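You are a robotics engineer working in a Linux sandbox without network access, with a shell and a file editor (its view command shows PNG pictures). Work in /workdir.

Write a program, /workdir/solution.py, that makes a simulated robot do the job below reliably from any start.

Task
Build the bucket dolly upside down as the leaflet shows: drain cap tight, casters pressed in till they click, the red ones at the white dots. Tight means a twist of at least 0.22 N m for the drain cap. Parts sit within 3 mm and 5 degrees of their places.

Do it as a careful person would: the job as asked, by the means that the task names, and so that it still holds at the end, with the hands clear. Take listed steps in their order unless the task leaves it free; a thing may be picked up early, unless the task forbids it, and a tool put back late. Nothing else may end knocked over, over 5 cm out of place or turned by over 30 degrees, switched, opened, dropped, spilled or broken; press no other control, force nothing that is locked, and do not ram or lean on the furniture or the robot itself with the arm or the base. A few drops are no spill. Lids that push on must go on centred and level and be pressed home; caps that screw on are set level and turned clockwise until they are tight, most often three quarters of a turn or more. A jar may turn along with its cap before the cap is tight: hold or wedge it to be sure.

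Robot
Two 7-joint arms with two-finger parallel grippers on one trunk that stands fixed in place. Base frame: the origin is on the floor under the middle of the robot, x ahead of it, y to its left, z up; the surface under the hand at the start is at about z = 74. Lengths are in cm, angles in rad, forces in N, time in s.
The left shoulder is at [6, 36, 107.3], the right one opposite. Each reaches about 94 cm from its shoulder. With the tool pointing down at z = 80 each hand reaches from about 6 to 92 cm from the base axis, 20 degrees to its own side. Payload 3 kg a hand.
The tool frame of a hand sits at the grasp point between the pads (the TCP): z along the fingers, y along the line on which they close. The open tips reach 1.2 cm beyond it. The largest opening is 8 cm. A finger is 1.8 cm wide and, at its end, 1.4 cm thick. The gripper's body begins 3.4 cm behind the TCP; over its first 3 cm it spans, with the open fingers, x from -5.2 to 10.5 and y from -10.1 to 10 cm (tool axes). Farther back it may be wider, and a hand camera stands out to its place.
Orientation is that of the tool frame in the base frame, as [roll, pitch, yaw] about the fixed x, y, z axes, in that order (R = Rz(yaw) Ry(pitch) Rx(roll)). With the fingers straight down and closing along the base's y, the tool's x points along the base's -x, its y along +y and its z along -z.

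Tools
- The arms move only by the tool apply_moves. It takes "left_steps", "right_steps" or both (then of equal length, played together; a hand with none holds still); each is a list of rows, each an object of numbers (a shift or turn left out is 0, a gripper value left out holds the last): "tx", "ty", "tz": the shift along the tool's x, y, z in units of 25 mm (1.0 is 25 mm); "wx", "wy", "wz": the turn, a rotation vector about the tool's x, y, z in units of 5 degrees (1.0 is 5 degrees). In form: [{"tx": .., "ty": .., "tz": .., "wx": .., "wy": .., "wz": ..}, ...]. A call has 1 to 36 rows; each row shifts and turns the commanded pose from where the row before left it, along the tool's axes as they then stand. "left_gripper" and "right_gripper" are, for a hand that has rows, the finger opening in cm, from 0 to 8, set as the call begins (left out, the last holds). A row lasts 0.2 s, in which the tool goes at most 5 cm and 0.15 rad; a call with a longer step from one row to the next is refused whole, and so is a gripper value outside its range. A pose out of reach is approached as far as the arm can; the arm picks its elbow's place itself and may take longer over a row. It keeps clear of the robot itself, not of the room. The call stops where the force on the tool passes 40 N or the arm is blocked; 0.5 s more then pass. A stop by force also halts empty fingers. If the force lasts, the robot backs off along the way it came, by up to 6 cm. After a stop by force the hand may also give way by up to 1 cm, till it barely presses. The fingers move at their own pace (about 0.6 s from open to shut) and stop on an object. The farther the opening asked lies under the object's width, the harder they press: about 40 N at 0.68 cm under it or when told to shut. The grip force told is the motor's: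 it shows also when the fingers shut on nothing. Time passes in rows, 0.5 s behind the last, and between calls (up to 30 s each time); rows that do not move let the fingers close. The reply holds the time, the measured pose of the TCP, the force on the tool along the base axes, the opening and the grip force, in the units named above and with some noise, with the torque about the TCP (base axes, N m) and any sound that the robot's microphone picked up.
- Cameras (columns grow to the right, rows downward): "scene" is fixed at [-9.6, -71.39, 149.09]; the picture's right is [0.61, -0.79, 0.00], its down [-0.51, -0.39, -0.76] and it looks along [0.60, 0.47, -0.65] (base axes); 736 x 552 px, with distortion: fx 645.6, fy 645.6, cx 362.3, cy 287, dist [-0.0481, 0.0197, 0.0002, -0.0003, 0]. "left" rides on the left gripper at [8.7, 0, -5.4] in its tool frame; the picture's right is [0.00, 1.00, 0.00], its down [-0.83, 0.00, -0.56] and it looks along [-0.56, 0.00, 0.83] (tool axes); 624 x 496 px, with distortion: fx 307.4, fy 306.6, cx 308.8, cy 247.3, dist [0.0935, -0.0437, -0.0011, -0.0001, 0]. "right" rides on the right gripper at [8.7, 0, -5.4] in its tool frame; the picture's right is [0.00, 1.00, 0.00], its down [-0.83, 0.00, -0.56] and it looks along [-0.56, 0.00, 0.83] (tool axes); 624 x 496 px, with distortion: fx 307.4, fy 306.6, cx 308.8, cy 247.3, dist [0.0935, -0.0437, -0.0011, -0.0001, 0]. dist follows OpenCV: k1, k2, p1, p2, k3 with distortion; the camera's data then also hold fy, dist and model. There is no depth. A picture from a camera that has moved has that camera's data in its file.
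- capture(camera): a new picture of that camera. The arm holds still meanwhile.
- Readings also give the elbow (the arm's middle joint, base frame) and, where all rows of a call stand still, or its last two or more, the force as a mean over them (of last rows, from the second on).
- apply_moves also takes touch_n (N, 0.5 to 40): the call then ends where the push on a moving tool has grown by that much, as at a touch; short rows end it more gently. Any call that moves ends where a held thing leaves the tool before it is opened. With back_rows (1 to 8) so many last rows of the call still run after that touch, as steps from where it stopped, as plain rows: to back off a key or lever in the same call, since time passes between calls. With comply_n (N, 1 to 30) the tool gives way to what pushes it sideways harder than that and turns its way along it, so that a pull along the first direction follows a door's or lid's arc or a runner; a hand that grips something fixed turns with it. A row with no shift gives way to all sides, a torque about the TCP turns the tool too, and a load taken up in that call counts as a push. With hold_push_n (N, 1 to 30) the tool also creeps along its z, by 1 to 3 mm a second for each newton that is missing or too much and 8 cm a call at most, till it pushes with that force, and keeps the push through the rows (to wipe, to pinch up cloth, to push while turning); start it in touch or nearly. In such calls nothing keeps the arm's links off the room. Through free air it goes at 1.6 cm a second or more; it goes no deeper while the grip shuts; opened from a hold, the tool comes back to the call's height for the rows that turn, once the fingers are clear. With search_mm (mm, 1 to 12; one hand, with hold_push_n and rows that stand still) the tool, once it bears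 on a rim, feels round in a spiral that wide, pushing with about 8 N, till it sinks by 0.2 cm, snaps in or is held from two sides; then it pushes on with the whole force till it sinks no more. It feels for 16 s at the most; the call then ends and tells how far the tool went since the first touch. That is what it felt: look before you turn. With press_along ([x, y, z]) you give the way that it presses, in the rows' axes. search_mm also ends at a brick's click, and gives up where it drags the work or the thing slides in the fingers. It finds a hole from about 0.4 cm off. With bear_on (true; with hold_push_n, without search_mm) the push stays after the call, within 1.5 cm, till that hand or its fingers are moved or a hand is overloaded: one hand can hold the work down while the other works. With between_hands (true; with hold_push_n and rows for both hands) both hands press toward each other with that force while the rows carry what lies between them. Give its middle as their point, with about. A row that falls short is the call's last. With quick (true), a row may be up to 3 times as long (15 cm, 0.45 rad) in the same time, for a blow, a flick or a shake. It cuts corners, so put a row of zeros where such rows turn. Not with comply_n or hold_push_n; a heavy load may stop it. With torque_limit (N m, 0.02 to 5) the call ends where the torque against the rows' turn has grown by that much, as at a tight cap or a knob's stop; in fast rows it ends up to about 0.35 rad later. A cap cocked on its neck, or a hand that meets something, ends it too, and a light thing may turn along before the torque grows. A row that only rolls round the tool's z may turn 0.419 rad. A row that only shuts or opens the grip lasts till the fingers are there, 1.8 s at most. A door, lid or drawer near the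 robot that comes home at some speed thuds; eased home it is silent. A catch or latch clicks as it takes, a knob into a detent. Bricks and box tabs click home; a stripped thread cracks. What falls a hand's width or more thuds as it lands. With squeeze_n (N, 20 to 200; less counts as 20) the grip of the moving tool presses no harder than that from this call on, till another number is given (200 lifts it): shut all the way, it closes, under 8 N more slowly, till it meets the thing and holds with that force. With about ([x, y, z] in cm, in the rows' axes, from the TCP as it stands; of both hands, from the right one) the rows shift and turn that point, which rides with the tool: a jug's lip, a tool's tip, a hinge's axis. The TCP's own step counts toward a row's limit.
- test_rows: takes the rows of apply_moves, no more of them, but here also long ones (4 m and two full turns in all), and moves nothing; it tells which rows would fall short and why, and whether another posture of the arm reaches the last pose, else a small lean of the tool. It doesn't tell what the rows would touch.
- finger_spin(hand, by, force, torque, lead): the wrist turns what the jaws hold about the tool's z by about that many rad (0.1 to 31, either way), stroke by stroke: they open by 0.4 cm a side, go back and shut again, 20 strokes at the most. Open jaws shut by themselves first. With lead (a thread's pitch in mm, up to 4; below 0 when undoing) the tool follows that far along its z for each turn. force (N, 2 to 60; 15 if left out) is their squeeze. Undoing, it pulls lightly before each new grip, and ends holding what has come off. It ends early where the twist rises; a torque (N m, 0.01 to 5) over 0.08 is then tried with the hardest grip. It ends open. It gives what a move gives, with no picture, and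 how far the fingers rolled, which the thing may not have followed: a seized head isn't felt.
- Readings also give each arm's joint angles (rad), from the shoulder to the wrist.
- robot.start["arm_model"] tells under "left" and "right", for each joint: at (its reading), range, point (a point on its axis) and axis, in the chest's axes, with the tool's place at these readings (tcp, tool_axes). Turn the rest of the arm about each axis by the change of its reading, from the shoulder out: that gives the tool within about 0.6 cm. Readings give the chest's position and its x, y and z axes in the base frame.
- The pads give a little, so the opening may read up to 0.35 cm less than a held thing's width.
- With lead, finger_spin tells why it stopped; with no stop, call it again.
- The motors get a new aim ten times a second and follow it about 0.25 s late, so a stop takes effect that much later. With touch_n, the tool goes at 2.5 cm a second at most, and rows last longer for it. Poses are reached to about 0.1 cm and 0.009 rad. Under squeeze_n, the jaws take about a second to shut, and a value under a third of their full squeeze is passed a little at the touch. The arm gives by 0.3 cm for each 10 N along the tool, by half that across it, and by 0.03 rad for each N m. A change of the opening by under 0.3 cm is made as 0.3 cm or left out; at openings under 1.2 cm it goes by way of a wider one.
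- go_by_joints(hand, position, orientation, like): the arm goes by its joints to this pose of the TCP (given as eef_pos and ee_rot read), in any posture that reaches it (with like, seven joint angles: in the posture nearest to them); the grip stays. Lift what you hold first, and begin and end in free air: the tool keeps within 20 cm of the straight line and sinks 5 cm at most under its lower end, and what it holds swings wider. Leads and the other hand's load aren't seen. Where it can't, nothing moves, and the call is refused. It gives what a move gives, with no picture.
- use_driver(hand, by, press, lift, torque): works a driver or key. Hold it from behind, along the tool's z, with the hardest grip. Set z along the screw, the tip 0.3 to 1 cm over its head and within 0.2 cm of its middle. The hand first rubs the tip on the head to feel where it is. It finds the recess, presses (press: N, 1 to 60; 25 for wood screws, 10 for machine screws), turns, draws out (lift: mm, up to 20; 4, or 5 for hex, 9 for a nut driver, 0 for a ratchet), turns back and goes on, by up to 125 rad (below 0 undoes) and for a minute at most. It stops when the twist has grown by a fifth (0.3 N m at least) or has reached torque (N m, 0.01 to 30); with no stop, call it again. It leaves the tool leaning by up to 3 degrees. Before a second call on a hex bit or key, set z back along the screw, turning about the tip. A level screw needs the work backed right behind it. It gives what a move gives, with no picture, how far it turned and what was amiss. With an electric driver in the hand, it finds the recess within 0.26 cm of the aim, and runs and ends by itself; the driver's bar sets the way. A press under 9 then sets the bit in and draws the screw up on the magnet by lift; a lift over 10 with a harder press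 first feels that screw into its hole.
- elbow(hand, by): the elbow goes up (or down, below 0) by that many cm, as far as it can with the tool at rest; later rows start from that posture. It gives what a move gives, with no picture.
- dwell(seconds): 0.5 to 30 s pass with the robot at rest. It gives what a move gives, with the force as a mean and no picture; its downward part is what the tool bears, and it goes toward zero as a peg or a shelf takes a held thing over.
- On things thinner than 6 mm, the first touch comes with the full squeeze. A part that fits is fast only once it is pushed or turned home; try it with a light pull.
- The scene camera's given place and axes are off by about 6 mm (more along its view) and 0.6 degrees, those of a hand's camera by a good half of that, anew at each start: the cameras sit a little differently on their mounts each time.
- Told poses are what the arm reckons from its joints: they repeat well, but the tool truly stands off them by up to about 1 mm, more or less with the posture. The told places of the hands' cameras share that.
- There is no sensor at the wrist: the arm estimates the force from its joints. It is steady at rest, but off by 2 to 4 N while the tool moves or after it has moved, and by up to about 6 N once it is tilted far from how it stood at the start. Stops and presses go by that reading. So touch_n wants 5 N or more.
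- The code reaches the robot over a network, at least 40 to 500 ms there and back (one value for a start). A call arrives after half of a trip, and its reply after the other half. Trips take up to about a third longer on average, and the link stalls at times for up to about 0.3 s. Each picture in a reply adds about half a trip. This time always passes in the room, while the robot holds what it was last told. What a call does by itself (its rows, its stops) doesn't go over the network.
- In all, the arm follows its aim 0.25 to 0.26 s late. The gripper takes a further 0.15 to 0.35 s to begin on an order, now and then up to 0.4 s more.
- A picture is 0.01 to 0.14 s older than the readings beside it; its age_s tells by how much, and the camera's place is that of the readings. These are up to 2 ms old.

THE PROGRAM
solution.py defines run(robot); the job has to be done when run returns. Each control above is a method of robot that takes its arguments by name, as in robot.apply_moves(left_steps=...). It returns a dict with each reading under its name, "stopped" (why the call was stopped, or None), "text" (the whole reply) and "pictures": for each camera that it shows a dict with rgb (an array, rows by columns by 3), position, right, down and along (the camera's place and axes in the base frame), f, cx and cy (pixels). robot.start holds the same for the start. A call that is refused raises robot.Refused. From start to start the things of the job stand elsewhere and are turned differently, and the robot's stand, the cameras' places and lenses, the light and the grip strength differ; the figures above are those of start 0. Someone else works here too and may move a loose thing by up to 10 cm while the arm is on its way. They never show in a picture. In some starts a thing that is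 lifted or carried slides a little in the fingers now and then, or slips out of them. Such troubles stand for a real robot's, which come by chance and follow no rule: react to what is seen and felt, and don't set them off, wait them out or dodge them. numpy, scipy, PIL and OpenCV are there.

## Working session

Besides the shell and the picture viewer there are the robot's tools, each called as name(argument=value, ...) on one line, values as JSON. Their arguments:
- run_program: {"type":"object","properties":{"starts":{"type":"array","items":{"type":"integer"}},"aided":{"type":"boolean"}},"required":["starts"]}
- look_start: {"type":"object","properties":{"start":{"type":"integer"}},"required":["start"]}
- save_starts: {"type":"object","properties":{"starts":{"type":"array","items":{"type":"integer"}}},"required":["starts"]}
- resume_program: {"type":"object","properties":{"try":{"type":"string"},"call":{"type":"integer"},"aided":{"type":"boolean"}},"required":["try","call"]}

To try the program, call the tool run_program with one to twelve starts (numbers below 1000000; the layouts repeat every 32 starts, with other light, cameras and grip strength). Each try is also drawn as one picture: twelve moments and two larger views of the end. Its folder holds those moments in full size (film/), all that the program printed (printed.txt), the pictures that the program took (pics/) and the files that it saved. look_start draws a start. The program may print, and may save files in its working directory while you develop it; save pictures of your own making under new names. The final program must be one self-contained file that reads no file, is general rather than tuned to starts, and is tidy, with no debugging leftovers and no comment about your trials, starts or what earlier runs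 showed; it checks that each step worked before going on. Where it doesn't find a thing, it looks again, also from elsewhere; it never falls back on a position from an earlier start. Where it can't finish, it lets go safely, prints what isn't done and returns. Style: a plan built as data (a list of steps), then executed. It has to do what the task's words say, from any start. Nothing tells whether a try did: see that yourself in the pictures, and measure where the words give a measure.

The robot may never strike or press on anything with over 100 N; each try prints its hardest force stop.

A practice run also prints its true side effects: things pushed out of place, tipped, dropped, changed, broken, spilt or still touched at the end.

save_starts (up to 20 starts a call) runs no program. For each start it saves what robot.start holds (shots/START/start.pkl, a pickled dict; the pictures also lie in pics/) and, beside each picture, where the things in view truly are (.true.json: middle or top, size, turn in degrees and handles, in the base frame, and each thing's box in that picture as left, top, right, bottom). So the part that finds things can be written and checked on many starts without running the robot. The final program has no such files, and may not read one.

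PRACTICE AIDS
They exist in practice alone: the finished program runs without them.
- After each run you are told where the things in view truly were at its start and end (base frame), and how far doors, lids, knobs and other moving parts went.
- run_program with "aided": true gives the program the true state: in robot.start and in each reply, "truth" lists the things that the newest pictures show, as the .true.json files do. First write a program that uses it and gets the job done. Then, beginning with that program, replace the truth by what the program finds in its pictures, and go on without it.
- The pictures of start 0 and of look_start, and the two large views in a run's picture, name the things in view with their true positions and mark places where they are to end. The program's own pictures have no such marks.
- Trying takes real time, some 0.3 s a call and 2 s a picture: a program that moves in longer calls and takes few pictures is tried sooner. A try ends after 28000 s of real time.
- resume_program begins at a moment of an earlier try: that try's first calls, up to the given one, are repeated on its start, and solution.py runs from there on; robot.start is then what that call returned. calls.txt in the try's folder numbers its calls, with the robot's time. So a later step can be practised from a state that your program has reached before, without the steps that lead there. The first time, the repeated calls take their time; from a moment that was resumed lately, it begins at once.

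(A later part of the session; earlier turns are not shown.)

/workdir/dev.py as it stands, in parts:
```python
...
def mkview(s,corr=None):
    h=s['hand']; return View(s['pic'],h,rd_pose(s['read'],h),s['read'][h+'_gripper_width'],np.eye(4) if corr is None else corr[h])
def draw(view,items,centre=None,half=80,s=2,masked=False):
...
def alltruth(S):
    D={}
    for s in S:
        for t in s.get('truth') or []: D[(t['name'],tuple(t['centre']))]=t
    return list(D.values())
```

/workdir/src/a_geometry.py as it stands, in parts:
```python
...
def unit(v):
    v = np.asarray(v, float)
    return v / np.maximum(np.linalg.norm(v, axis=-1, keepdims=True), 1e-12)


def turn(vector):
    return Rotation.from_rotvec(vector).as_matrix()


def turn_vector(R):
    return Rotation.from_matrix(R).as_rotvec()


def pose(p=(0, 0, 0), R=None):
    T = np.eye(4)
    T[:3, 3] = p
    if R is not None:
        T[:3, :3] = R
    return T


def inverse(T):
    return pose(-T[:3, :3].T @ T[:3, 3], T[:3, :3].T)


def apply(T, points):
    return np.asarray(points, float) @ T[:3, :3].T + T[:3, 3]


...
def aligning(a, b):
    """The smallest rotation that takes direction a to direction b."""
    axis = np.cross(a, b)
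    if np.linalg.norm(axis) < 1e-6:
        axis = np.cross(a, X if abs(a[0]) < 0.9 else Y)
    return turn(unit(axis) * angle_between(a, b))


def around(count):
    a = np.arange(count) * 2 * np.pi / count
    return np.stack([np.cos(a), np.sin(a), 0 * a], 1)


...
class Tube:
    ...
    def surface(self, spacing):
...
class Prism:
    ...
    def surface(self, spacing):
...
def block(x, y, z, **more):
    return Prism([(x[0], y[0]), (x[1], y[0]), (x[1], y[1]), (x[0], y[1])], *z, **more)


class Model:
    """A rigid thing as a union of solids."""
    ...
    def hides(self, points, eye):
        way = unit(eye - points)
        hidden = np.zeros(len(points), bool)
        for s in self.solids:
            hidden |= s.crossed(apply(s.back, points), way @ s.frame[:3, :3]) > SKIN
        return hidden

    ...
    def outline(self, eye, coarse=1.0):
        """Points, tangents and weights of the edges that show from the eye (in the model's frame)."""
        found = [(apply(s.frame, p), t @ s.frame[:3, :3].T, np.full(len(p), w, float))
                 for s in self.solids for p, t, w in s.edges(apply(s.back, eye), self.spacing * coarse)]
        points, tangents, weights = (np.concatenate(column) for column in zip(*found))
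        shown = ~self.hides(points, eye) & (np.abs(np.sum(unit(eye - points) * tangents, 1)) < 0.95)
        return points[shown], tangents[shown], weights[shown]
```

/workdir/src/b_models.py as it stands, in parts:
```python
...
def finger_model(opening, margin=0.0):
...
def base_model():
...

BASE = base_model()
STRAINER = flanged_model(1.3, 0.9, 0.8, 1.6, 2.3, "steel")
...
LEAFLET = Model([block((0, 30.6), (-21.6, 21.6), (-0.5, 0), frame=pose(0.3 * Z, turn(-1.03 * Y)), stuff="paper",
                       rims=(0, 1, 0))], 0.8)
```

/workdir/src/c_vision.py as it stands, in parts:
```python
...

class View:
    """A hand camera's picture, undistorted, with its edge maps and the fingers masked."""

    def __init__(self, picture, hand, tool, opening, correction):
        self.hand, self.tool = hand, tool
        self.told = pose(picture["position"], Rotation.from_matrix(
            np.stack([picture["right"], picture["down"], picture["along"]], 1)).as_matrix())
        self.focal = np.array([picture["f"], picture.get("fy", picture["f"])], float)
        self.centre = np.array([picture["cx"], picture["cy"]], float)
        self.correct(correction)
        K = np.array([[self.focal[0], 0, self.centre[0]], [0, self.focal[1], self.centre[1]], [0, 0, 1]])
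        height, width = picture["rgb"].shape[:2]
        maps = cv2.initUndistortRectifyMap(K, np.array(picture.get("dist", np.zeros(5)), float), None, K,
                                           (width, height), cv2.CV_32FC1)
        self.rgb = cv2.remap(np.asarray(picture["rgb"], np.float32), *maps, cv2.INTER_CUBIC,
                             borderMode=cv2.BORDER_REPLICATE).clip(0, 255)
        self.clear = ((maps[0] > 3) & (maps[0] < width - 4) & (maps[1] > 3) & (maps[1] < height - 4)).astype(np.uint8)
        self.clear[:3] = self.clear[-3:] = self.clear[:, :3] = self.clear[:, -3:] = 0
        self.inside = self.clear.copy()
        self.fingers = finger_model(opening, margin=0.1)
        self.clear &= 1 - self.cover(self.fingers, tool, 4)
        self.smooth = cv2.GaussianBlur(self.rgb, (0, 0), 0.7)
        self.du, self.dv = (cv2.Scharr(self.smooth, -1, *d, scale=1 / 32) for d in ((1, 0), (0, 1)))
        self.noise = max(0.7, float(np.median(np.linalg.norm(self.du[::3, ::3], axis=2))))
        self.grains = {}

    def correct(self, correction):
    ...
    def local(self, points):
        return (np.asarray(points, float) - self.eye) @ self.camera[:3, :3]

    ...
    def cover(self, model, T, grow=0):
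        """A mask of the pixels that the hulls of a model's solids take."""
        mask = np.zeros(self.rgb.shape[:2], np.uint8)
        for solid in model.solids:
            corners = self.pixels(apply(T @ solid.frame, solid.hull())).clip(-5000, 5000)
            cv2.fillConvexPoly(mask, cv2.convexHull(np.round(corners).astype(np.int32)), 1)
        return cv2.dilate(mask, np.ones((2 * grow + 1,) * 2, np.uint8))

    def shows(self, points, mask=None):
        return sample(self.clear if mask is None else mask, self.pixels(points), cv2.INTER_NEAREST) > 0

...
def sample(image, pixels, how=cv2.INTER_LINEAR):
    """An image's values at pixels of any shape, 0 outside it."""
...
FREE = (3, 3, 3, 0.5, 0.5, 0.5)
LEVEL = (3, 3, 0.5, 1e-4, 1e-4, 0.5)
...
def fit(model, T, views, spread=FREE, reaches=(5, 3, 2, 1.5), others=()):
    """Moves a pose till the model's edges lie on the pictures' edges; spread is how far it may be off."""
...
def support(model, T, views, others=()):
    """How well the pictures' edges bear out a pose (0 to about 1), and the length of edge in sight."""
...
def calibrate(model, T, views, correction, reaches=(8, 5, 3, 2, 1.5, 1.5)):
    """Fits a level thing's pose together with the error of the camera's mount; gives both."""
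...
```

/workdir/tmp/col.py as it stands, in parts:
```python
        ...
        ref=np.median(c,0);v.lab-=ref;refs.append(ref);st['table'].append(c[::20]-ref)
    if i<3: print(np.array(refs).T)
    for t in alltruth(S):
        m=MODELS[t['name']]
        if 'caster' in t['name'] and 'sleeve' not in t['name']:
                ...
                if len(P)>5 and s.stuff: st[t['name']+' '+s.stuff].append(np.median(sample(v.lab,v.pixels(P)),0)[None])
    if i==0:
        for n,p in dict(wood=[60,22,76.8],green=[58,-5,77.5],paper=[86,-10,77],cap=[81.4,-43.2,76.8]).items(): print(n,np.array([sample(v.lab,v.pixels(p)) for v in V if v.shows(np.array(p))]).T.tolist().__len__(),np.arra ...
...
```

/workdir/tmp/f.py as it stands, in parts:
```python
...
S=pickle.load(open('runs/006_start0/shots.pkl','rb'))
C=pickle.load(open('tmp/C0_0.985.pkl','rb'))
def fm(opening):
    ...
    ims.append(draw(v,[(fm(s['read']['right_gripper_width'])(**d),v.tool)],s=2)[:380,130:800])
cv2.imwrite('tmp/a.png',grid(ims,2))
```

```bash
cd /workdir; sed -i "s/^        m=MODELS\[t\['name'\]\]/        if t['name'] not in MODELS: print(i,t);continue\n        m=MODELS[t['name']]/; s/    if i<3: print/    if 0: print/; s/    if i==0:/    if 0:/" tmp/col.py; time python3 tmp/col.py
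```

```text
3 {'name': 'green dolly base', 'centre': [54.4, -1.0, 77.1], 'size': [33.0, 31.7, 6.2], 'yaw': -90.0, 'tilt': 0, 'foot_top_z': [74.0, 80.2]}
3 {'name': 'dolly leaflet', 'centre': [85.2, 8.6, 87.3], 'size': [42.0, 19.3, 26.5], 'yaw': -99.0, 'tilt': 0, 'foot_top_z': [74.0, 100.5]}
braked caster black 101 [-1.52 -1.33 -0.96 -0.5  -0.3 ] [-0.03 -0.01  0.15  0.45  0.97] [-0.39 -0.28 -0.14  0.03  0.08]
braked caster red 102 [-1.   -0.95 -0.72 -0.56 -0.4 ] [0.16 0.44 0.98 1.15 1.3 ] [-0.57 -0.5  -0.43 -0.21 -0.02]
caster sleeve white 153 [-0.3  -0.12  0.08  0.2   0.26] [-0.    0.    0.01  0.01  0.02] [-0.03 -0.01 -0.    0.01  0.03]
drain cap yellow 4 [-0.63 -0.6  -0.54 -0.45 -0.42] [0.17 0.17 0.19 0.2  0.2 ] [-1.59 -1.57 -1.27 -0.95 -0.93]
drain gasket orange 35 [-0.6  -0.55 -0.48 -0.39 -0.31] [0.18 0.36 0.5  0.57 0.6 ] [-0.83 -0.74 -0.64 -0.39 -0.18]
drain strainer steel 30 [-0.72 -0.51 -0.33 -0.12  0.01] [-0.01 -0.    0.01  0.02  0.03] [-0.04 -0.03 -0.02  0.    0.01]
plain caster black 67 [-1.41 -1.13 -0.73 -0.2  -0.1 ] [-0.05 -0.02 -0.    0.04  0.07] [-0.1  -0.03  0.04  0.07  0.11]
plain caster tyre 134 [-0.81 -0.55 -0.3  -0.15 -0.04] [-0.04 -0.02 -0.01  0.01  0.08] [-0.11  0.01  0.05  0.07  0.09]
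rubber bumper black 156 [-1.32 -1.25 -1.1  -0.97 -0.76] [-0.   -0.    0.    0.01  0.02] [-0.01  0.    0.02  0.03  0.05]
sup braked caster 51 [0.16 0.23 0.49 0.62 0.67]
sup caster sleeve 153 [0.07 0.2  0.7  0.84 0.94]
sup drain cap 2 [0.69 0.69 0.7  0.71 0.72]
sup drain gasket 35 [0.38 0.53 0.63 0.88 0.92]
sup drain strainer 30 [0.12 0.22 0.36 0.66 0.76]
sup plain caster 67 [0.12 0.25 0.49 0.62 0.69]
sup rubber bumper 156 [0.28 0.35 0.78 0.87 0.9 ]
table 4530 [-0.72 -0.33  0.    0.13  0.22] [-0.06 -0.01  0.    0.01  0.07] [-0.09 -0.02 -0.    0.01  0.04]
real	0m17.341s
user	0m17.500s
sys	0m0.520s
```

```bash
cd /workdir; python3 - <<'E'
s=open('src/c_vision.py').read()
s=s.replace('''    def __init__(self, picture, hand, tool, opening, correction):
        self.hand, self.tool = hand, tool''','''    def __init__(self, picture, hand, tool, opening, correction, table, neutral=None):
        self.hand, self.tool = hand, tool''')
s=s.replace('''        self.inside = self.clear.copy()
        self.fingers = finger_model(opening, margin=0.1)
        self.clear &= 1 - self.cover(self.fingers, tool, 4)
''','''        self.fingers = finger_model(opening)
        self.clear &= 1 - self.cover(self.fingers, tool, 5)
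''')
s=s.replace('''        self.grains = {}
''','''        r, g, b = np.moveaxis(np.log(self.smooth + 4), 2, 0)
        self.tones = np.stack([(r + g + b) / 3, r - g, g - b], -1)
        self.neutral = self.table_tone(table, neutral)
        self.tones -= self.neutral
        self.grains, self.stuffs = {}, {}

    def table_tone(self, table, otherwise):
        """The bare table's tone, against which colours are told."""
        spots = np.stack(np.meshgrid(np.arange(42, 84.0), np.arange(-55, 45.0), [table]), -1).reshape(-1, 3)
        tones = sample(self.tones, self.pixels(spots[self.shows(spots)]))
        tones = tones[(tones[:, 0] > 4.2) & (np.abs(tones[:, 1:]).max(1) < 0.16)]
        if otherwise is not None and len(tones) < 500:
            return otherwise
        return np.median(tones if len(tones) else self.tones.reshape(-1, 3), 0)

    def stuff(self, name):
        """How much each pixel looks like a material, from 0 to 1."""
        if name not in self.stuffs:
            tones = cv2.GaussianBlur(self.tones, (0, 0), 1.2) if name in ("tyre", "paper") else self.tones
            self.stuffs[name] = self.clear * np.prod(
                [np.interp(tones[..., i], ramp, (0, 1, 1, 0)) for i, ramp in enumerate(STUFFS[name])], 0).astype(np.float32)
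        return self.stuffs[name]
''')
s=s.replace('''class View:''','''# For each material the ramps (0, 1, 1, 0) of its log brightness, red over green and green over blue,
# all against the table's.
ANY, GREY = (-9, -8, 8, 9), (-0.14, -0.07, 0.07, 0.14)
STUFFS = {
    "green": (ANY, (-9, -8, -0.4, -0.2), ANY),
    "wood": (ANY, (0.1, 0.18, 0.36, 0.46), (0.12, 0.24, 0.6, 0.8)),
    "red": (ANY, (0.4, 0.7, 8, 9), (-0.6, -0.4, 0.15, 0.3)),
    "orange": (ANY, (0.33, 0.48, 8, 9), (0.12, 0.3, 8, 9)),
    "yellow": (ANY, (-0.05, 0.05, 0.35, 0.5), (0.6, 0.85, 8, 9)),
    "black": ((-9, -8, -0.95, -0.5), (-0.3, -0.1, 0.15, 0.5), (-0.3, -0.15, 0.1, 0.25)),
    "white": ((-0.25, 0.2, 8, 9), GREY, GREY),
    "steel": ((-2, -1.2, -0.3, 0.1), GREY, GREY),
    "tyre": ((-1.2, -0.8, -0.1, 0.15), (-0.14, -0.07, 0.04, 0.12), (-0.2, -0.12, -0.04, -0.005)),
    "paper": ((-0.4, -0.1, 8, 9), (-0.01, 0.015, 0.07, 0.12), (-0.01, 0.02, 0.1, 0.16)),
}


class View:''')
open('src/c_vision.py','w').write(s)
s=open('dev.py').read()
s=s.replace("np.eye(4) if corr is None else corr[h])","np.eye(4) if corr is None else corr[h],74.0)")
open('dev.py','w').write(s)
E
cat > src/d_search.py <<'E'


# ------------------------------------------------------------------ finding things

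def sphere(count):
    z = 1 - (2 * np.arange(count) + 1) / count
    a = np.arange(count) * np.pi * (3 - 5 ** 0.5)
    return np.stack([np.sqrt(1 - z * z) * np.cos(a), np.sqrt(1 - z * z) * np.sin(a), z], 1)


def attitudes(ups, turns):
    """Orientations in which each of these directions of a thing points up, turned about the vertical."""
    spins = turn(np.arange(turns)[:, None] * 2 * np.pi / turns * Z)
    return np.concatenate([spins @ aligning(unit(up), Z) for up in ups])


class Kind:
    """A sort of thing: its shape, the colour by which it is spotted, and how it may rest."""

    SIGHTS = sphere(160)

    def __init__(self, name, model, count, stuff, anchor, blob, rests, upsets=None, round=False):
        self.name, self.model, self.count, self.stuff, self.round = name, model, count, stuff, round
        self.anchor, self.blob = np.array(anchor, float), blob  # middle and radius of the coloured patch
        self.rests, self.upsets = rests, upsets  # usual orientations; those after a fall
        self.table = None

    def sketches(self):
        """For each direction of sight, a fixed number of visible edge points and coloured points."""
        if self.table is None:
            model, rows = self.model, []
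            patch = np.vstack([apply(s.frame, s.surface(1.5 * model.spacing)) for s in model.solids
                               if s.stuff == self.stuff])
            for sight in self.SIGHTS:
                eye = model.middle + sight * (25 + 2 * model.radius)
                points, tangents, weights = model.outline(eye, 1.3)
                weights = weights * np.linalg.norm(np.cross(tangents, sight), axis=1)
                picks = np.searchsorted(np.cumsum(weights) / weights.sum(), (np.arange(56) + 0.5) / 56)
                shown = patch[~model.hides(patch, eye)]
                shown = shown if len(shown) else patch
                rows.append((points[picks], tangents[picks], shown[np.random.default_rng(0).integers(len(shown), size=16)]))
            self.table = [np.array(column, np.float32) for column in zip(*rows)]
        return self.table

    def scores(self, R, p, views, blur):
        """Rates many poses at once (rotations, places of the anchor) by edges and colour."""
        points, tangents, patches = self.sketches()
        origin = p - R @ self.anchor
        edges, colour, seen = np.zeros((3, len(R)))
        for view in views:
            sight = (np.einsum("nij,ni->nj", R, view.eye - origin) - self.model.middle) @ self.SIGHTS.T
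            sight = sight.argmax(1)
            Rt = (R.transpose(0, 2, 1) @ view.camera[:3, :3]).astype(np.float32)
            shift = view.local(origin).astype(np.float32)[:, None]
            focal, centre = view.focal.astype(np.float32), view.centre.astype(np.float32)
            q, t = points[sight] @ Rt + shift, tangents[sight] @ Rt
            flat = q[..., :2] / np.maximum(q[..., 2:], 1)
            du, dv = t[..., 0] - flat[..., 0] * t[..., 2], t[..., 1] - flat[..., 1] * t[..., 2]
            pixels = flat * focal + centre
            grain = sample(view.grain(blur), pixels)
            edges += ((grain[..., 0] * (dv * dv - du * du) - 2 * grain[..., 1] * du * dv) / (du * du + dv * dv + 1e-6)).mean(1)
            seen += sample(view.clear, pixels[:, ::4], cv2.INTER_NEAREST).mean(1)
            q = patches[sight] @ Rt + shift
            colour += sample(view.stuff(self.stuff), q[..., :2] / np.maximum(q[..., 2:], 1) * focal + centre).mean(1)
        return (edges + 0.4 * colour) / (seen + 0.4)

    def colour(self, T, views):
        shares = []
        for view in views:
            sight = np.argmax(self.SIGHTS @ (apply(inverse(T), view.eye) - self.model.middle))
            points = apply(T, self.sketches()[2][sight])
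            shares += list(sample(view.stuff(self.stuff), view.pixels(points[view.shows(points)])))
        return float(np.mean(shares)) if shares else 0.0


@dataclass(eq=False)
class Thing:
    kind: Kind
    T: np.ndarray
    rating: float = 1.0
    seat: object = None  # where it has been fitted to the base

    @property
    def middle(self):
        return apply(self.T, self.kind.model.middle)

    @property
    def solid(self):
        return self.kind.model, self.T

    def distance(self, points):
        return self.kind.model.distance(apply(inverse(self.T), points))

    def overlap(self, other):
        """The share of this thing's surface that lies inside or on another."""
        if np.linalg.norm(self.middle - other.middle) > self.kind.model.radius + other.kind.model.radius:
            return 0.0
        return float(np.mean(other.distance(apply(self.T, self.kind.model.points)) < 0.1))


def best_views(views, point, count):
    """The views that show a point largest, with its surroundings in the clear."""
    ring = np.vstack([point, point + 2.0 * around(8)])
    merits = [view.shows(ring).mean() ** 3 * view.scale(point) * unit(view.eye - point)[2] for view in views]
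    return [views[i] for i in np.argsort(merits)[::-1][:count] if merits[i] > 0.15 * max(merits)]


def spots(kind, views, heights, known, count):
    """Places where the views agree on a patch of the kind's colour that no known thing explains."""
    step = 0.5
    grid = np.stack(np.meshgrid(np.arange(28, 108, step), np.arange(-82, 72, step), [0], indexing="ij"), -1)[:, :, 0]
    free = [view.clear & (1 - sum((view.cover(*thing.solid) for thing in known), 0 * view.clear).clip(0, 1))
            for view in views]
    layers = []
    for height in heights:
        votes, seen = np.zeros((2,) + grid.shape[:2], np.float32)
        for view, mask in zip(views, free):
            pixels = view.pixels(grid + height * Z)
            weight = sample(mask, pixels, cv2.INTER_NEAREST) * np.maximum(unit(view.eye - grid - height * Z)[..., 2], 0) ** 2
            votes += weight * sample(view.stuff(kind.stuff), pixels)
            seen += weight
        inner, outer = (cv2.GaussianBlur(votes, (0, 0), k * kind.blob / step)
                        / (cv2.GaussianBlur(seen, (0, 0), k * kind.blob / step) + 0.3) for k in (0.55, 1.5))
        layers.append(inner - 0.9 * outer)
    best = np.max(layers, 0)
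    peaks = np.argwhere((best == ndimage.maximum_filter(best, int(1.6 * kind.blob / step) | 1)) & (best > 0.02))
    peaks = sorted(map(tuple, peaks), key=lambda ij: -best[ij])[:count]
    return [grid[ij] + heights[np.argmax([layer[ij] for layer in layers])] * Z for ij in peaks]


def rated(kind, T, views, others=()):
    edges, _ = support(kind.model, T, views, others)
    return Thing(kind, T, edges * (0.4 + 0.6 * min(1.0, kind.colour(T, views) / 0.5)))


def search(kind, spot, views, floors, orientations, others=(), span=None):
    """The best fitting pose of a kind with its anchor near a spot, resting on one of the floors."""
    rng = np.random.default_rng(0)
    span = span or 0.6 * kind.blob + 0.3
    cells = int(np.clip(np.sqrt(20000 / len(orientations)), 5, 15))
    steps = np.linspace(-span, span, cells)
    offsets = np.stack(np.meshgrid(steps, steps, floors), -1).reshape(-1, 3) + spot * (1, 1, 0)
    rises = (orientations[:, 2] @ (kind.anchor - kind.model.points).T).max(1)
    R = np.repeat(orientations, len(offsets), 0)
    p = (offsets[None] + rises[:, None, None] * Z).reshape(-1, 3)
    stride = steps[1] - steps[0]
    scale = np.mean([view.scale(spot) for view in views])
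    tilting = 1.0 * (np.ptp(orientations[:, 2, 2]) > 0.01)

    def rate(R, p, stride):
        blur = min((1, 2, 4, 8), key=lambda b: abs(np.log(b / (0.45 * stride * scale))))
        return np.concatenate([kind.scores(R[i:i + 4000], p[i:i + 4000], views, blur) for i in range(0, len(R), 4000)])

    scores = rate(R, p, stride)
    for keep in np.array((160, 80, 30, 12)) // (1 if len(orientations) > 100 else 6):
        best = np.argsort(-scores)[:keep]
        stride = max(0.6 * stride, 0.12)
        noise = rng.normal(size=(len(best), 40, 6)) * (np.arange(40) > 0)[:, None] * 0.7 * stride
        twist = noise[..., 3:] * (tilting, tilting, 1) * 1.8 / kind.model.radius
        R = turn(twist.reshape(-1, 3)) @ np.repeat(R[best], 40, 0)
        p = np.repeat(p[best], 40, 0) + noise[..., :3].reshape(-1, 3) * (1, 1, 0.5 + 0.5 * tilting)
        scores = rate(R, p, stride).reshape(-1, 40)
        best = scores.argmax(1) + 40 * np.arange(len(scores))
        R, p, scores = R[best], p[best], scores.ravel()[best]
    found, tried = [], []
    for i in np.argsort(-scores):
        if len(tried) < 3 and all(np.linalg.norm(R[i] - R[j]) > 0.4 for j in tried):
            tried.append(i)
            T = fit(kind.model, pose(p[i] - R[i] @ kind.anchor, R[i]), views, FREE if tilting else LEVEL, (3, 2, 1.5), others)
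            found.append(rated(kind, T, views, others))
    return max(found, key=lambda thing: thing.rating)


UPRIGHT = np.eye(3)[None]
TOPPLED = np.concatenate([attitudes([-Z], 1), attitudes([X, X - 0.2 * Z], 24)])
CASTER_RESTS = np.concatenate([attitudes([Y, -Y, Z, X - 0.2 * Z, -X - 0.2 * Z], 36),
                               attitudes([up for up in sphere(60) if up[2] > -0.6], 18)])

K_BASE = Kind("base", BASE, 1, "green", PLATE * Z, 12, attitudes([Z], 180)[:36])
K_RACKS = (Kind("caster rack", CASTER_RACK, 1, "wood", 2.8 * Z, 9, attitudes([Z], 72)[:36]),
           Kind("sleeve rack", SLEEVE_RACK, 1, "wood", 2.0 * Z, 8, attitudes([Z], 72)[:36]))
K_LEAFLET = Kind("leaflet", LEAFLET, 1, "paper", LEAFLET.middle, 14, turn(np.linspace(-0.8, 0.8, 21)[:, None] * Z))
K_STRAINER = Kind("strainer", STRAINER, 1, "steel", 2.0 * Z, 1.2, UPRIGHT, TOPPLED, round=True)
K_GASKET = Kind("gasket", GASKET, 1, "orange", 0.4 * Z, 2.6, UPRIGHT, TOPPLED, round=True)
K_CAP = Kind("drain cap", CAP, 1, "yellow", 2.2 * Z, 2.2, attitudes([Z], 36)[:18],
             attitudes([-Z, X, Y, X + Y, X - Y], 24), round=True)
K_BUMPER = Kind("bumper", BUMPER, 5, "black", 0.9 * Z, 3.2, UPRIGHT, TOPPLED, round=True)
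K_SLEEVE = Kind("sleeve", SLEEVE, 5, "white", 2.7 * Z, 1.2, UPRIGHT, TOPPLED, round=True)
K_RED = Kind("red caster", RED_CASTER, 2, "red", WHEEL, 2.3, CASTER_RESTS)
K_GREY = Kind("grey caster", GREY_CASTER, 3, "tyre", WHEEL, 2.3, CASTER_RESTS)
E
cat > tmp/find.py <<'E'
import sys; sys.path.insert(0,'.')
from dev import *
NAMES={'bumper':'rubber bumper','sleeve':'caster sleeve','strainer':'drain strainer','gasket':'drain gasket','drain cap':'drain cap','grey caster':'plain caster','red caster':'braked caster'}
for i in map(int,sys.argv[1:]):
    S=pickle.load(open(f'runs/005_start{i}/shots.pkl','rb'));V=[mkview(s) for s in S];TT=alltruth(S)
    known=[];t0=time.time()
    for kind,hs in[(K_BASE,[77.5]),(K_RACKS[0],[76.8]),(K_RACKS[1],[76]),(K_LEAFLET,[87])]:
        c=[search(kind,s,V if kind is not K_LEAFLET else V,[74],kind.rests,[k.solid for k in known]) for s in spots(kind,V,hs,known,2)]
        b=max(c,key=lambda t:t.rating);known.append(b)
        print(i,kind.name,b.T[:3,3],round(np.degrees(turn_vector(b.T[:3,:3])[2]),1),np.array([x.rating for x in c]),round(time.time()-t0,1))
E
python3 tmp/find.py 0 1 2 3 4 5
```

```text
0 base [ 57.91 -10.7   73.63] -0.1 [0.52] 4.8
0 caster rack [58.42 19.89 74.09] -0.0 [0.75 0.14] 6.6
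0 sleeve rack [ 58.5  -34.12  73.61] 180.0 [0.85] 7.5Traceback (most recent call last):
  File "/workdir/tmp/find.py", line 8, in <module>
    c=[search(kind,s,V if kind is not K_LEAFLET else V,[74],kind.rests,[k.solid for k in known]) for s in spots(kind,V,hs,known,2)]
       ~~~~~~^^^^^^^^^^^^^^^^^^^^^^^^^^^^^^^^^^^^^^^^^^^^^^^^^^^^^^^^^^^^^^^^^^^^^^^^^^^^^^^^^^^
  File "/workdir/src/d_search.py", line 154, in search
    scores = rate(R, p, stride)
  File "/workdir/src/d_search.py", line 152, in rate
    return np.concatenate([kind.scores(R[i:i + 4000], p[i:i + 4000], views, blur) for i in range(0, len(R), 4000)])
                           ~~~~~~~~~~~^^^^^^^^^^^^^^^^^^^^^^^^^^^^^^^^^^^^^^^^^^^
  File "/workdir/src/d_search.py", line 47, in scores
    points, tangents, patches = self.sketches()
                                ~~~~~~~~~~~~~^^
  File "/workdir/src/d_search.py", line 41, in sketches
    rows.append((points[picks], tangents[picks], shown[np.random.default_rng(0).integers(len(shown), size=16)]))
                 ~~~~~~^^^^^^^
IndexError: index 0 is out of bounds for axis 0 with size 0
```

```bash
cd /workdir; sed -i 's/                       rims=(0, 1, 0))\], 0.8)/                       rims=(0.3, 1, 0))], 0.8)/' src/b_models.py; (python3 tmp/find.py 0 1 2 3 4 5 > tmp/o1 2>&1 & python3 tmp/find.py 6 7 8 9 10 11 > tmp/o2 2>&1; wait); cat tmp/o1 tmp/o2
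```

```text
0 base [ 57.91 -10.7   73.63] -0.1 [0.52] 5.3
0 caster rack [58.42 19.89 74.09] -0.0 [0.75 0.14] 8.1
0 sleeve rack [ 58.5  -34.12  73.61] 180.0 [0.85] 9.7
0 leaflet [ 83.23 -14.41  73.58] -8.0 [0.66 0.34] 12.1
1 base [57.89  3.64 74.03] -0.1 [0.65 0.03] 2.7
1 caster rack [58.88 34.8  74.31] -0.1 [0.76 0.34] 4.9
1 sleeve rack [ 59.37 -19.95  74.02] -0.1 [0.9] 6.2
1 leaflet [ 24.22 -55.05  73.99] -0.2 [0.38 0.56] 8.0
2 base [62.67 -5.95 74.33] 0.0 [0.6] 1.5
2 caster rack [63.81 24.58 73.62] -179.9 [0.62 0.23] 3.6
2 sleeve rack [ 63.72 -29.38  74.31] -0.0 [0.85 0.11] 5.5
2 leaflet [ 24.39 -53.92  73.17] 0.1 [0.58 0.28] 7.3
3 base [52.88 -0.8  74.5 ] 71.9 [0.47 0.04] 3.7
3 caster rack [54.18 29.5  73.41] -0.0 [0.83 0.24] 5.9
3 sleeve rack [ 53.92 -24.22  74.48] -0.0 [0.92] 6.5
3 leaflet [75.66  9.02 73.9 ] -9.1 [0.62 0.17] 8.5
4 base [52.77 -1.01 74.06] 0.2 [0.5  0.04] 3.1
4 caster rack [53.78 30.04 74.22] 0.1 [0.83 0.17] 5.5
4 sleeve rack [ 54.38 -24.39  73.67] -0.1 [0.89] 6.7
4 leaflet [80.59 -8.16 74.16] -1.7 [0.66 0.29] 8.3
5 base [ 57.55 -11.16  73.54] -0.1 [0.53 0.03] 2.9
5 caster rack [59.19 19.72 73.62] -0.1 [0.76 0.22] 4.7
5 sleeve rack [ 58.56 -34.65  73.64] 180.0 [0.88] 5.3
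5 leaflet [86.61 -7.06 73.46] -0.7 [0.72 0.3 ] 6.4
6 base [62.89 -1.38 73.57] -0.1 [0.4] 5.7
6 caster rack [63.89 30.45 74.56] -180.0 [0.65 0.22] 8.3
6 sleeve rack [ 63.89 -24.95  73.7 ] -0.0 [0.84] 10.0
6 leaflet [ 24.58 -53.6   73.55] -0.2 [0.58 0.39] 11.6
7 base [62.83  8.82 74.  ] 0.0 [0.63] 1.9
7 caster rack [63.85 39.81 73.83] -180.0 [0.89 0.32] 3.9
7 sleeve rack [ 63.48 -14.55  74.35] -0.0 [0.83 0.17] 5.8
7 leaflet [90.57  6.68 74.38] -0.4 [0.41 0.63] 7.6
8 base [62.47  3.86 73.76] 71.9 [0.48] 1.7
8 caster rack [63.47 34.85 73.84] 179.9 [0.88 0.15] 4.3
8 sleeve rack [ 64.01 -19.48  73.8 ] 0.2 [0.77] 5.4
8 leaflet [ 24.65 -53.38  73.61] -0.1 [0.39 0.3 ] 7.4
9 base [57.93 -6.37 73.57] 0.1 [0.54] 2.1
9 caster rack [58.89 25.18 73.95] -180.0 [0.81 0.19] 4.0
9 sleeve rack [ 58.96 -30.    73.73] 179.9 [0.9] 5.3
9 leaflet [85.02 -5.03 74.09] -0.3 [0.4  0.82] 7.7
10 base [67.47 -6.32 74.33] 0.2 [0.53] 2.1
10 caster rack [69.28 24.45 73.71] 179.9 [0.7  0.22] 4.4
10 sleeve rack [ 66.35 -29.46  74.47] -0.1 [0.78] 5.3
10 leaflet [ 24.9  -53.73  73.57] 0.1 [0.56 0.36] 7.3
11 base [63.09 -0.81 74.32] 0.1 [0.51] 2.4
11 caster rack [63.87 29.88 73.95] 0.0 [0.82 0.26] 4.7
11 sleeve rack [ 64.09 -24.33  74.52] 0.0 [0.85] 5.9
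11 leaflet [89.54  3.5  74.33] -0.1 [0.59 0.68] 7.4
```

```bash
cd /workdir; cat > tmp/m.py <<'E'
import sys; sys.path.insert(0,'.')
from dev import *
C=pickle.load(open('tmp/C0_0.985.pkl','rb'))
S3=pickle.load(open('runs/003_start0/shots.pkl','rb'));V3=[mkview(s,C) for s in S3]
T=fit(LEAFLET,pose([83.48,-14,74],turn(-.14*Z)),V3[:9],LEVEL)@LEAFLET.solids[0].frame
def rect(v,u0,u1,w0,w1,s):
    U,W=np.meshgrid(np.arange(u1,u0,-1/s),np.arange(w1,w0,-1/s),indexing='ij')
    im=sample(v.rgb,v.pixels(apply(T,np.stack([U,W,0*U],-1))),cv2.INTER_CUBIC).clip(0,255)[:,:,::-1].astype(np.uint8).copy()
    for k in range(int(u0),int(u1),2): cv2.putText(im,f'-{k}',(0,int((u1-k)*s)+3),0,.35,(0,0,255))
    for k in range(int(w0)+1,int(w1),2): cv2.putText(im,f'|{k}',(int((w1-k)*s)-2,10),0,.35,(0,0,255))
    return im
cv2.imwrite('tmp/a.png',np.hstack([rect(V3[2],-1,32,-23,23,16),rect(V3[8],-1,10,-16,-4,48)[:528]]))
E
time python3 tmp/m.py
```

```text
real	0m1.410s
user	0m1.388s
sys	0m0.205s
```

View /workdir/tmp/a.png

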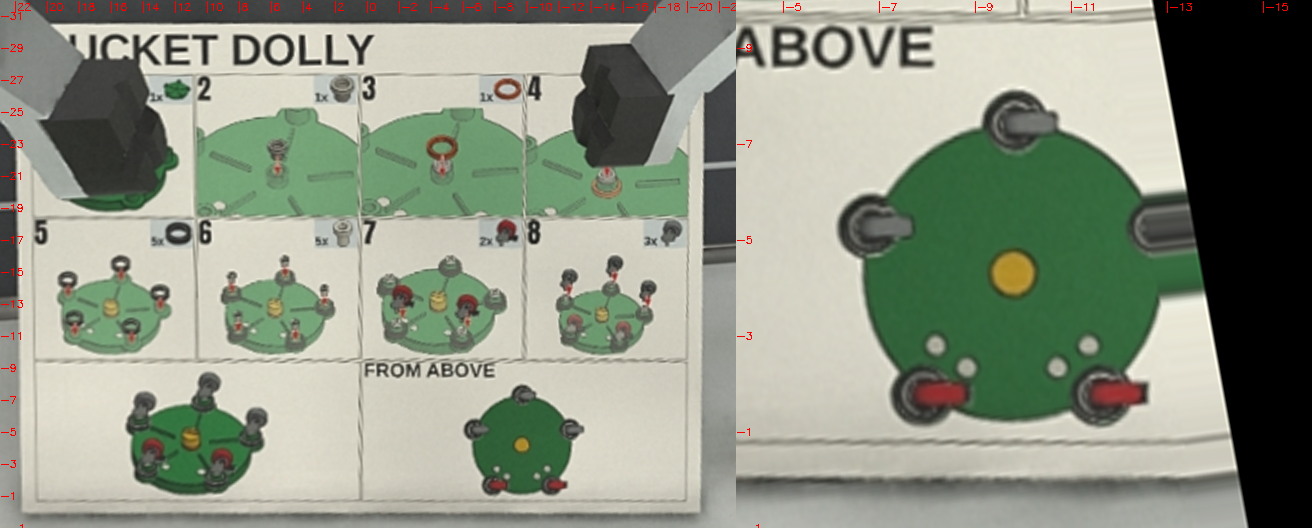

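```bash
cd /workdir; python3 - <<'E'
s=open('src/b_models.py').read()
i=s.index('LEAFLET = ')
s=s[:i]+'LEAFLET = leaflet_model()\n'
s=s.replace('''BASE = base_model()''','''def leaflet_model():
    board = pose(0.3 * Z, turn(-1.03 * Y))
    panels = [((0.8, 9.5), (-20.4, 0)), ((9.5, 18.4), (0, 10.2)), ((18.4, 27.3), (-10.2, 0)), ((9.5, 27.3), (-20.4, 20.4))]
    return Model([block((0, 30.5), (-21.3, 21.3), (-0.5, 0), frame=board, stuff="paper", rims=(0.3, 1, 0))]
                 + [block(up, across, (0, 0.02), frame=board, rims=(0, 0.4, 0)) for up, across in panels], 0.8)


BASE = base_model()''')
open('src/b_models.py','w').write(s)
s=open('src/d_search.py').read()
s=s.replace('''UPRIGHT = np.eye''','''def floors_at(spot, known, table):
    """The heights on which a thing at this spot may rest: the table, or a rack or the base under it."""
    floors = [table]
    for thing in known:
        if thing.kind in (K_BASE,) + K_RACKS:
            top = apply(thing.T, thing.kind.anchor)[2]
            if thing.distance(np.array([spot[0], spot[1], top - 0.5])) < 1.5:
                floors.append(top)
    return floors


def find_all(kind, views, known, table, wanted, upset=False, near=None):
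    """Up to so many things of a kind that are not among the known ones, the surest first."""
    heights = table + np.array((1.5, 4, 6.5) if kind.anchor[2] > 5 else (kind.anchor[2], kind.anchor[2] + 3))
    found = []
    for spot in spots(kind, views, heights, known, 2 * wanted + (8 if kind.blob < 2 else 2), near):
        if any(np.linalg.norm((apply(t.T, kind.anchor) - spot)[:2]) < kind.blob and t.rating > SURE for t in found):
            continue
        close = [t.solid for t in known + [t for t in found if t.rating > SURE]
                 if np.linalg.norm(t.middle - spot) < t.kind.model.radius + 8]
        chosen = best_views(views, spot, 3)
        if chosen:
            orientations = kind.upsets if upset and kind.upsets is not None else kind.rests
            thing = search(kind, spot, chosen, floors_at(spot, known, table), orientations, close)
            if all(thing.overlap(other) < 0.3 for other in known):
                found.append(thing)
        if sum(t.rating > SURE for t in found) >= wanted + (kind.blob < 2):
            break
    kept = []
    for thing in sorted(found, key=lambda t: -t.rating):
        if thing.rating > DOUBTFUL and all(thing.overlap(other) < 0.3 for other in kept):
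            kept.append(thing)
    return kept[:wanted]


SURE, DOUBTFUL = 0.42, 0.1
UPRIGHT = np.eye''')
s=s.replace('def spots(kind, views, heights, known, count):','def spots(kind, views, heights, known, count, near=None):')
s=s.replace('''    grid = np.stack(np.meshgrid(np.arange(28, 108, step), np.arange(-82, 72, step), [0], indexing="ij"), -1)[:, :, 0]
''','''    xs, ys = near or ((30, 100), (-78, 68))
    grid = np.stack(np.meshgrid(np.arange(*xs, step), np.arange(*ys, step), [0], indexing="ij"), -1)[:, :, 0]
''')
open('src/d_search.py','w').write(s)
E
cat > tmp/find.py <<'E'
import sys; sys.path.insert(0,'.')
from dev import *
NAMES={'bumper':'rubber bumper','sleeve':'caster sleeve','strainer':'drain strainer','gasket':'drain gasket','drain cap':'drain cap','grey caster':'plain caster','red caster':'braked caster'}
for i in map(int,sys.argv[1:]):
    S=pickle.load(open(f'runs/005_start{i}/shots.pkl','rb'));V=[mkview(s) for s in S];TT=alltruth(S)
    known=[];t0=time.time()
    b=search(K_BASE,spots(K_BASE,V,[77.5],[],1)[0],V,[74],K_BASE.rests)
    T=max((b.T@pose(R=turn(Z*k*2*np.pi/5)) for k in range(5)),key=lambda T:support(BASE,T,V)[0]);T[2,3]=74
    for h in('left','right'): T2,C=calibrate(BASE,T,[v for v in V if v.hand==h],np.eye(4))
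    known=[Thing(K_BASE,T2)]
    for kind,hs,near in[(K_RACKS[0],[76.8],None),(K_RACKS[1],[76],None),(K_LEAFLET,[87],((T[0,3]+20,115),(-60,60)))]:
        c=[search(kind,s,V,[74],kind.rests,[k.solid for k in known]) for s in spots(kind,V,hs,known,3 if near else 1,near)]
        b=max(c,key=lambda t:t.rating);known.append(b)
    print(i,T2[:3,3],'leaf',b.T[:3,3],np.array([x.rating for x in c]),round(time.time()-t0))
    for kind in(K_BUMPER,K_GASKET,K_CAP,K_RED,K_GREY,K_SLEEVE,K_STRAINER):
        t0=time.time();F=find_all(kind,V,known,74,kind.count);known+=F
        tr=[t for t in TT if t['name']==NAMES[kind.name]]
        cen=lambda f:apply(f.T,[1.55 if kind is K_RED else 1.25,0,4.45]) if kind in(K_RED,K_GREY) else f.middle
        e=[min([np.linalg.norm(cen(f)-t['centre']) for f in F]+[99]) for t in tr]
        print('  ',kind.name,np.array([f.rating for f in F]),'%.1f'%max(e+[0]),'BAD' if max(e+[0])>.8 or len(F)<kind.count else '','%ds'%(time.time()-t0),end=';')
    print()
    pickle.dump([(k.kind.name,k.T,k.rating) for k in known],open(f'tmp/known{i}.pkl','wb'))
E
export OMP_NUM_THREADS=1; (python3 tmp/find.py 0 1 2 3 4 5 > tmp/o1 2>&1 & python3 tmp/find.py 6 7 8 9 10 11 > tmp/o2 2>&1; wait); cat tmp/o1 tmp/o2
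```

```text
0 [ 57.94 -10.82  73.67] leaf [ 79.57 -13.56  74.34] [0.18 0.17] 10
   bumper [0.87 0.82 0.8  0.8  0.79] 0.5  0s;   gasket [0.89] 0.4  0s;   drain cap [0.81] 0.0  0s;   red caster [0.57 0.55] 0.6  3s;   grey caster [0.6  0.58 0.58] 0.3  3s;   sleeve [0.81 0.2  0.15 0.12 0.12] 32.1 BAD 1s;   strainer [0.11] 21.7 BAD 1s;
1 [57.92  3.7  74.18] leaf [78.29  1.52 74.5 ] [0.06] 4
   bumper [0.87 0.86 0.86 0.85 0.84] 0.4  0s;   gasket [0.89] 0.5  0s;   drain cap [0.81] 0.0  0s;   red caster [0.57 0.53] 0.5  2s;   grey caster [0.56 0.49 0.46] 0.5  4s;   sleeve [0.22 0.2  0.18 0.15 0.1 ] 38.9 BAD 1s;   strainer [0.32] 71.6 BAD 0s;
2 [62.74 -6.13 74.16] leaf [83.86 10.47 74.  ] [0.38 0.12 0.09] 6
   bumper [0.84 0.82 0.82 0.8  0.78] 0.5  0s;   gasket [0.83] 0.4  0s;   drain cap [0.81] 0.0  0s;   red caster [0.54 0.5 ] 2.5 BAD 2s;   grey caster [0.61 0.57 0.5 ] 11.4 BAD 3s;   sleeve [0.74 0.18 0.14 0.14 0.14] 31.4 BAD 1s;   strainer [0.25] 62.6 BAD 0s;
3 [52.77 -0.97 74.27] leaf [74.7  10.03 74.05] [0.27] 5
   bumper [0.92 0.89 0.89 0.89 0.87] 0.4  0s;   gasket [0.92] 0.3  0s;   drain cap [0.85] 0.2  0s;   red caster [0.63 0.52] 0.7  2s;   grey caster [0.61 0.52 0.49] 25.6 BAD 4s;   sleeve [0.25 0.16 0.15 0.13 0.13] 26.4 BAD 1s;   strainer [0.19] 42.1 BAD 0s;
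4 [53.32 -0.82 73.8 ] leaf [72.86 -7.2  74.14] [0.08] 5
   bumper [0.88 0.84 0.82 0.82 0.78] 0.5  0s;   gasket [0.93] 0.4  0s;   drain cap [] 0.0 BAD 0s;   red caster [0.61 0.55] 0.3  2s;   grey caster [0.61 0.57 0.49] 0.3  3s;   sleeve [0.8  0.2  0.15 0.12] 22.6 BAD 1s;   strainer [0.66] 0.4  0s;
5 [ 57.74 -11.08  73.72] leaf [61.46 73.02 74.17] [0.11 0.26] 5
   bumper [0.79 0.79 0.76 0.76 0.75] 0.3  0s;   gasket [0.91] 0.4  0s;   drain cap [0.74] 0.0  0s;   red caster [0.57 0.52] 0.7  2s;   grey caster [0.59 0.54 0.54] 10.6 BAD 2s;   sleeve [0.82 0.17 0.16 0.12 0.12] 32.7 BAD 1s;   strainer [0.11] 70.6 BAD 0s;
6 [62.8  -1.23 73.92] leaf [89.97 74.09 73.4 ] [0.08 0.06 0.18] 11
   bumper [0.9  0.9  0.87 0.87 0.8 ] 0.3  0s;   gasket [0.92] 0.3  0s;   drain cap [0.84] 0.0  0s;   red caster [0.55 0.5 ] 0.6  3s;   grey caster [0.57 0.46 0.43] 19.0 BAD 3s;   sleeve [0.16 0.14 0.12 0.1 ] 36.6 BAD 1s;   strainer [0.16] 75.6 BAD 0s;
7 [62.69  9.01 74.01] leaf [84.46  3.86 74.46] [0.08] 4
   bumper [0.91 0.89 0.89 0.87 0.84] 0.3  0s;   gasket [0.94] 0.2  0s;   drain cap [0.83] 0.0  0s;   red caster [0.56 0.5 ] 0.2  2s;   grey caster [0.61 0.6  0.45] 21.8 BAD 2s;   sleeve [0.22 0.2  0.17 0.16 0.15] 49.5 BAD 1s;   strainer [0.62] 0.3  0s;
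8 [63.03  4.04 73.79] leaf [85.66 -0.57 74.07] [0.21] 4
   bumper [0.85 0.85 0.84 0.82 0.6 ] 0.4  0s;   gasket [0.93] 0.2  0s;   drain cap [0.81] 0.0  0s;   red caster [0.59 0.59] 0.4  1s;   grey caster [0.59 0.51 0.49] 0.4  1s;   sleeve [0.2  0.16 0.15 0.15 0.14] 50.4 BAD 1s;   strainer [0.53] 0.2  0s;
9 [57.97 -6.41 73.8 ] leaf [91.48 72.32 73.39] [0.14 0.12 0.14] 6
   bumper [0.9  0.88 0.85 0.84 0.82] 0.5  0s;   gasket [0.91] 0.5  0s;   drain cap [0.8] 0.0  0s;   red caster [0.62 0.57] 0.3  2s;   grey caster [0.61 0.55 0.46] 0.4  3s;   sleeve [0.12 0.11 0.11] 25.2 BAD 1s;   strainer [0.56] 0.5  0s;
10 [67.61 -6.31 74.31] leaf [89.19  0.65 75.05] [0.14 0.08] 5
   bumper [0.9  0.89 0.88 0.87 0.84] 0.6  0s;   gasket [0.89] 0.5  0s;   drain cap [0.84] 0.0  0s;   red caster [0.56 0.48] 0.5  1s;   grey caster [0.56 0.54 0.47] 12.8 BAD 2s;   sleeve [0.19 0.18 0.17 0.15 0.14] 40.1 BAD 1s;   strainer [0.11] 41.0 BAD 0s;
11 [63.29 -0.94 74.28] leaf [85.58  4.59 73.58] [0.09] 4
   bumper [0.89 0.87 0.84 0.79 0.75] 0.5  0s;   gasket [0.79] 0.4  0s;   drain cap [0.83] 0.0  0s;   red caster [0.54 0.54] 0.3  2s;   grey caster [0.57 0.54 0.53] 10.0 BAD 3s;   sleeve [0.18 0.17 0.15 0.14 0.14] 48.3 BAD 0s;   strainer [0.14] 25.5 BAD 0s;
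```

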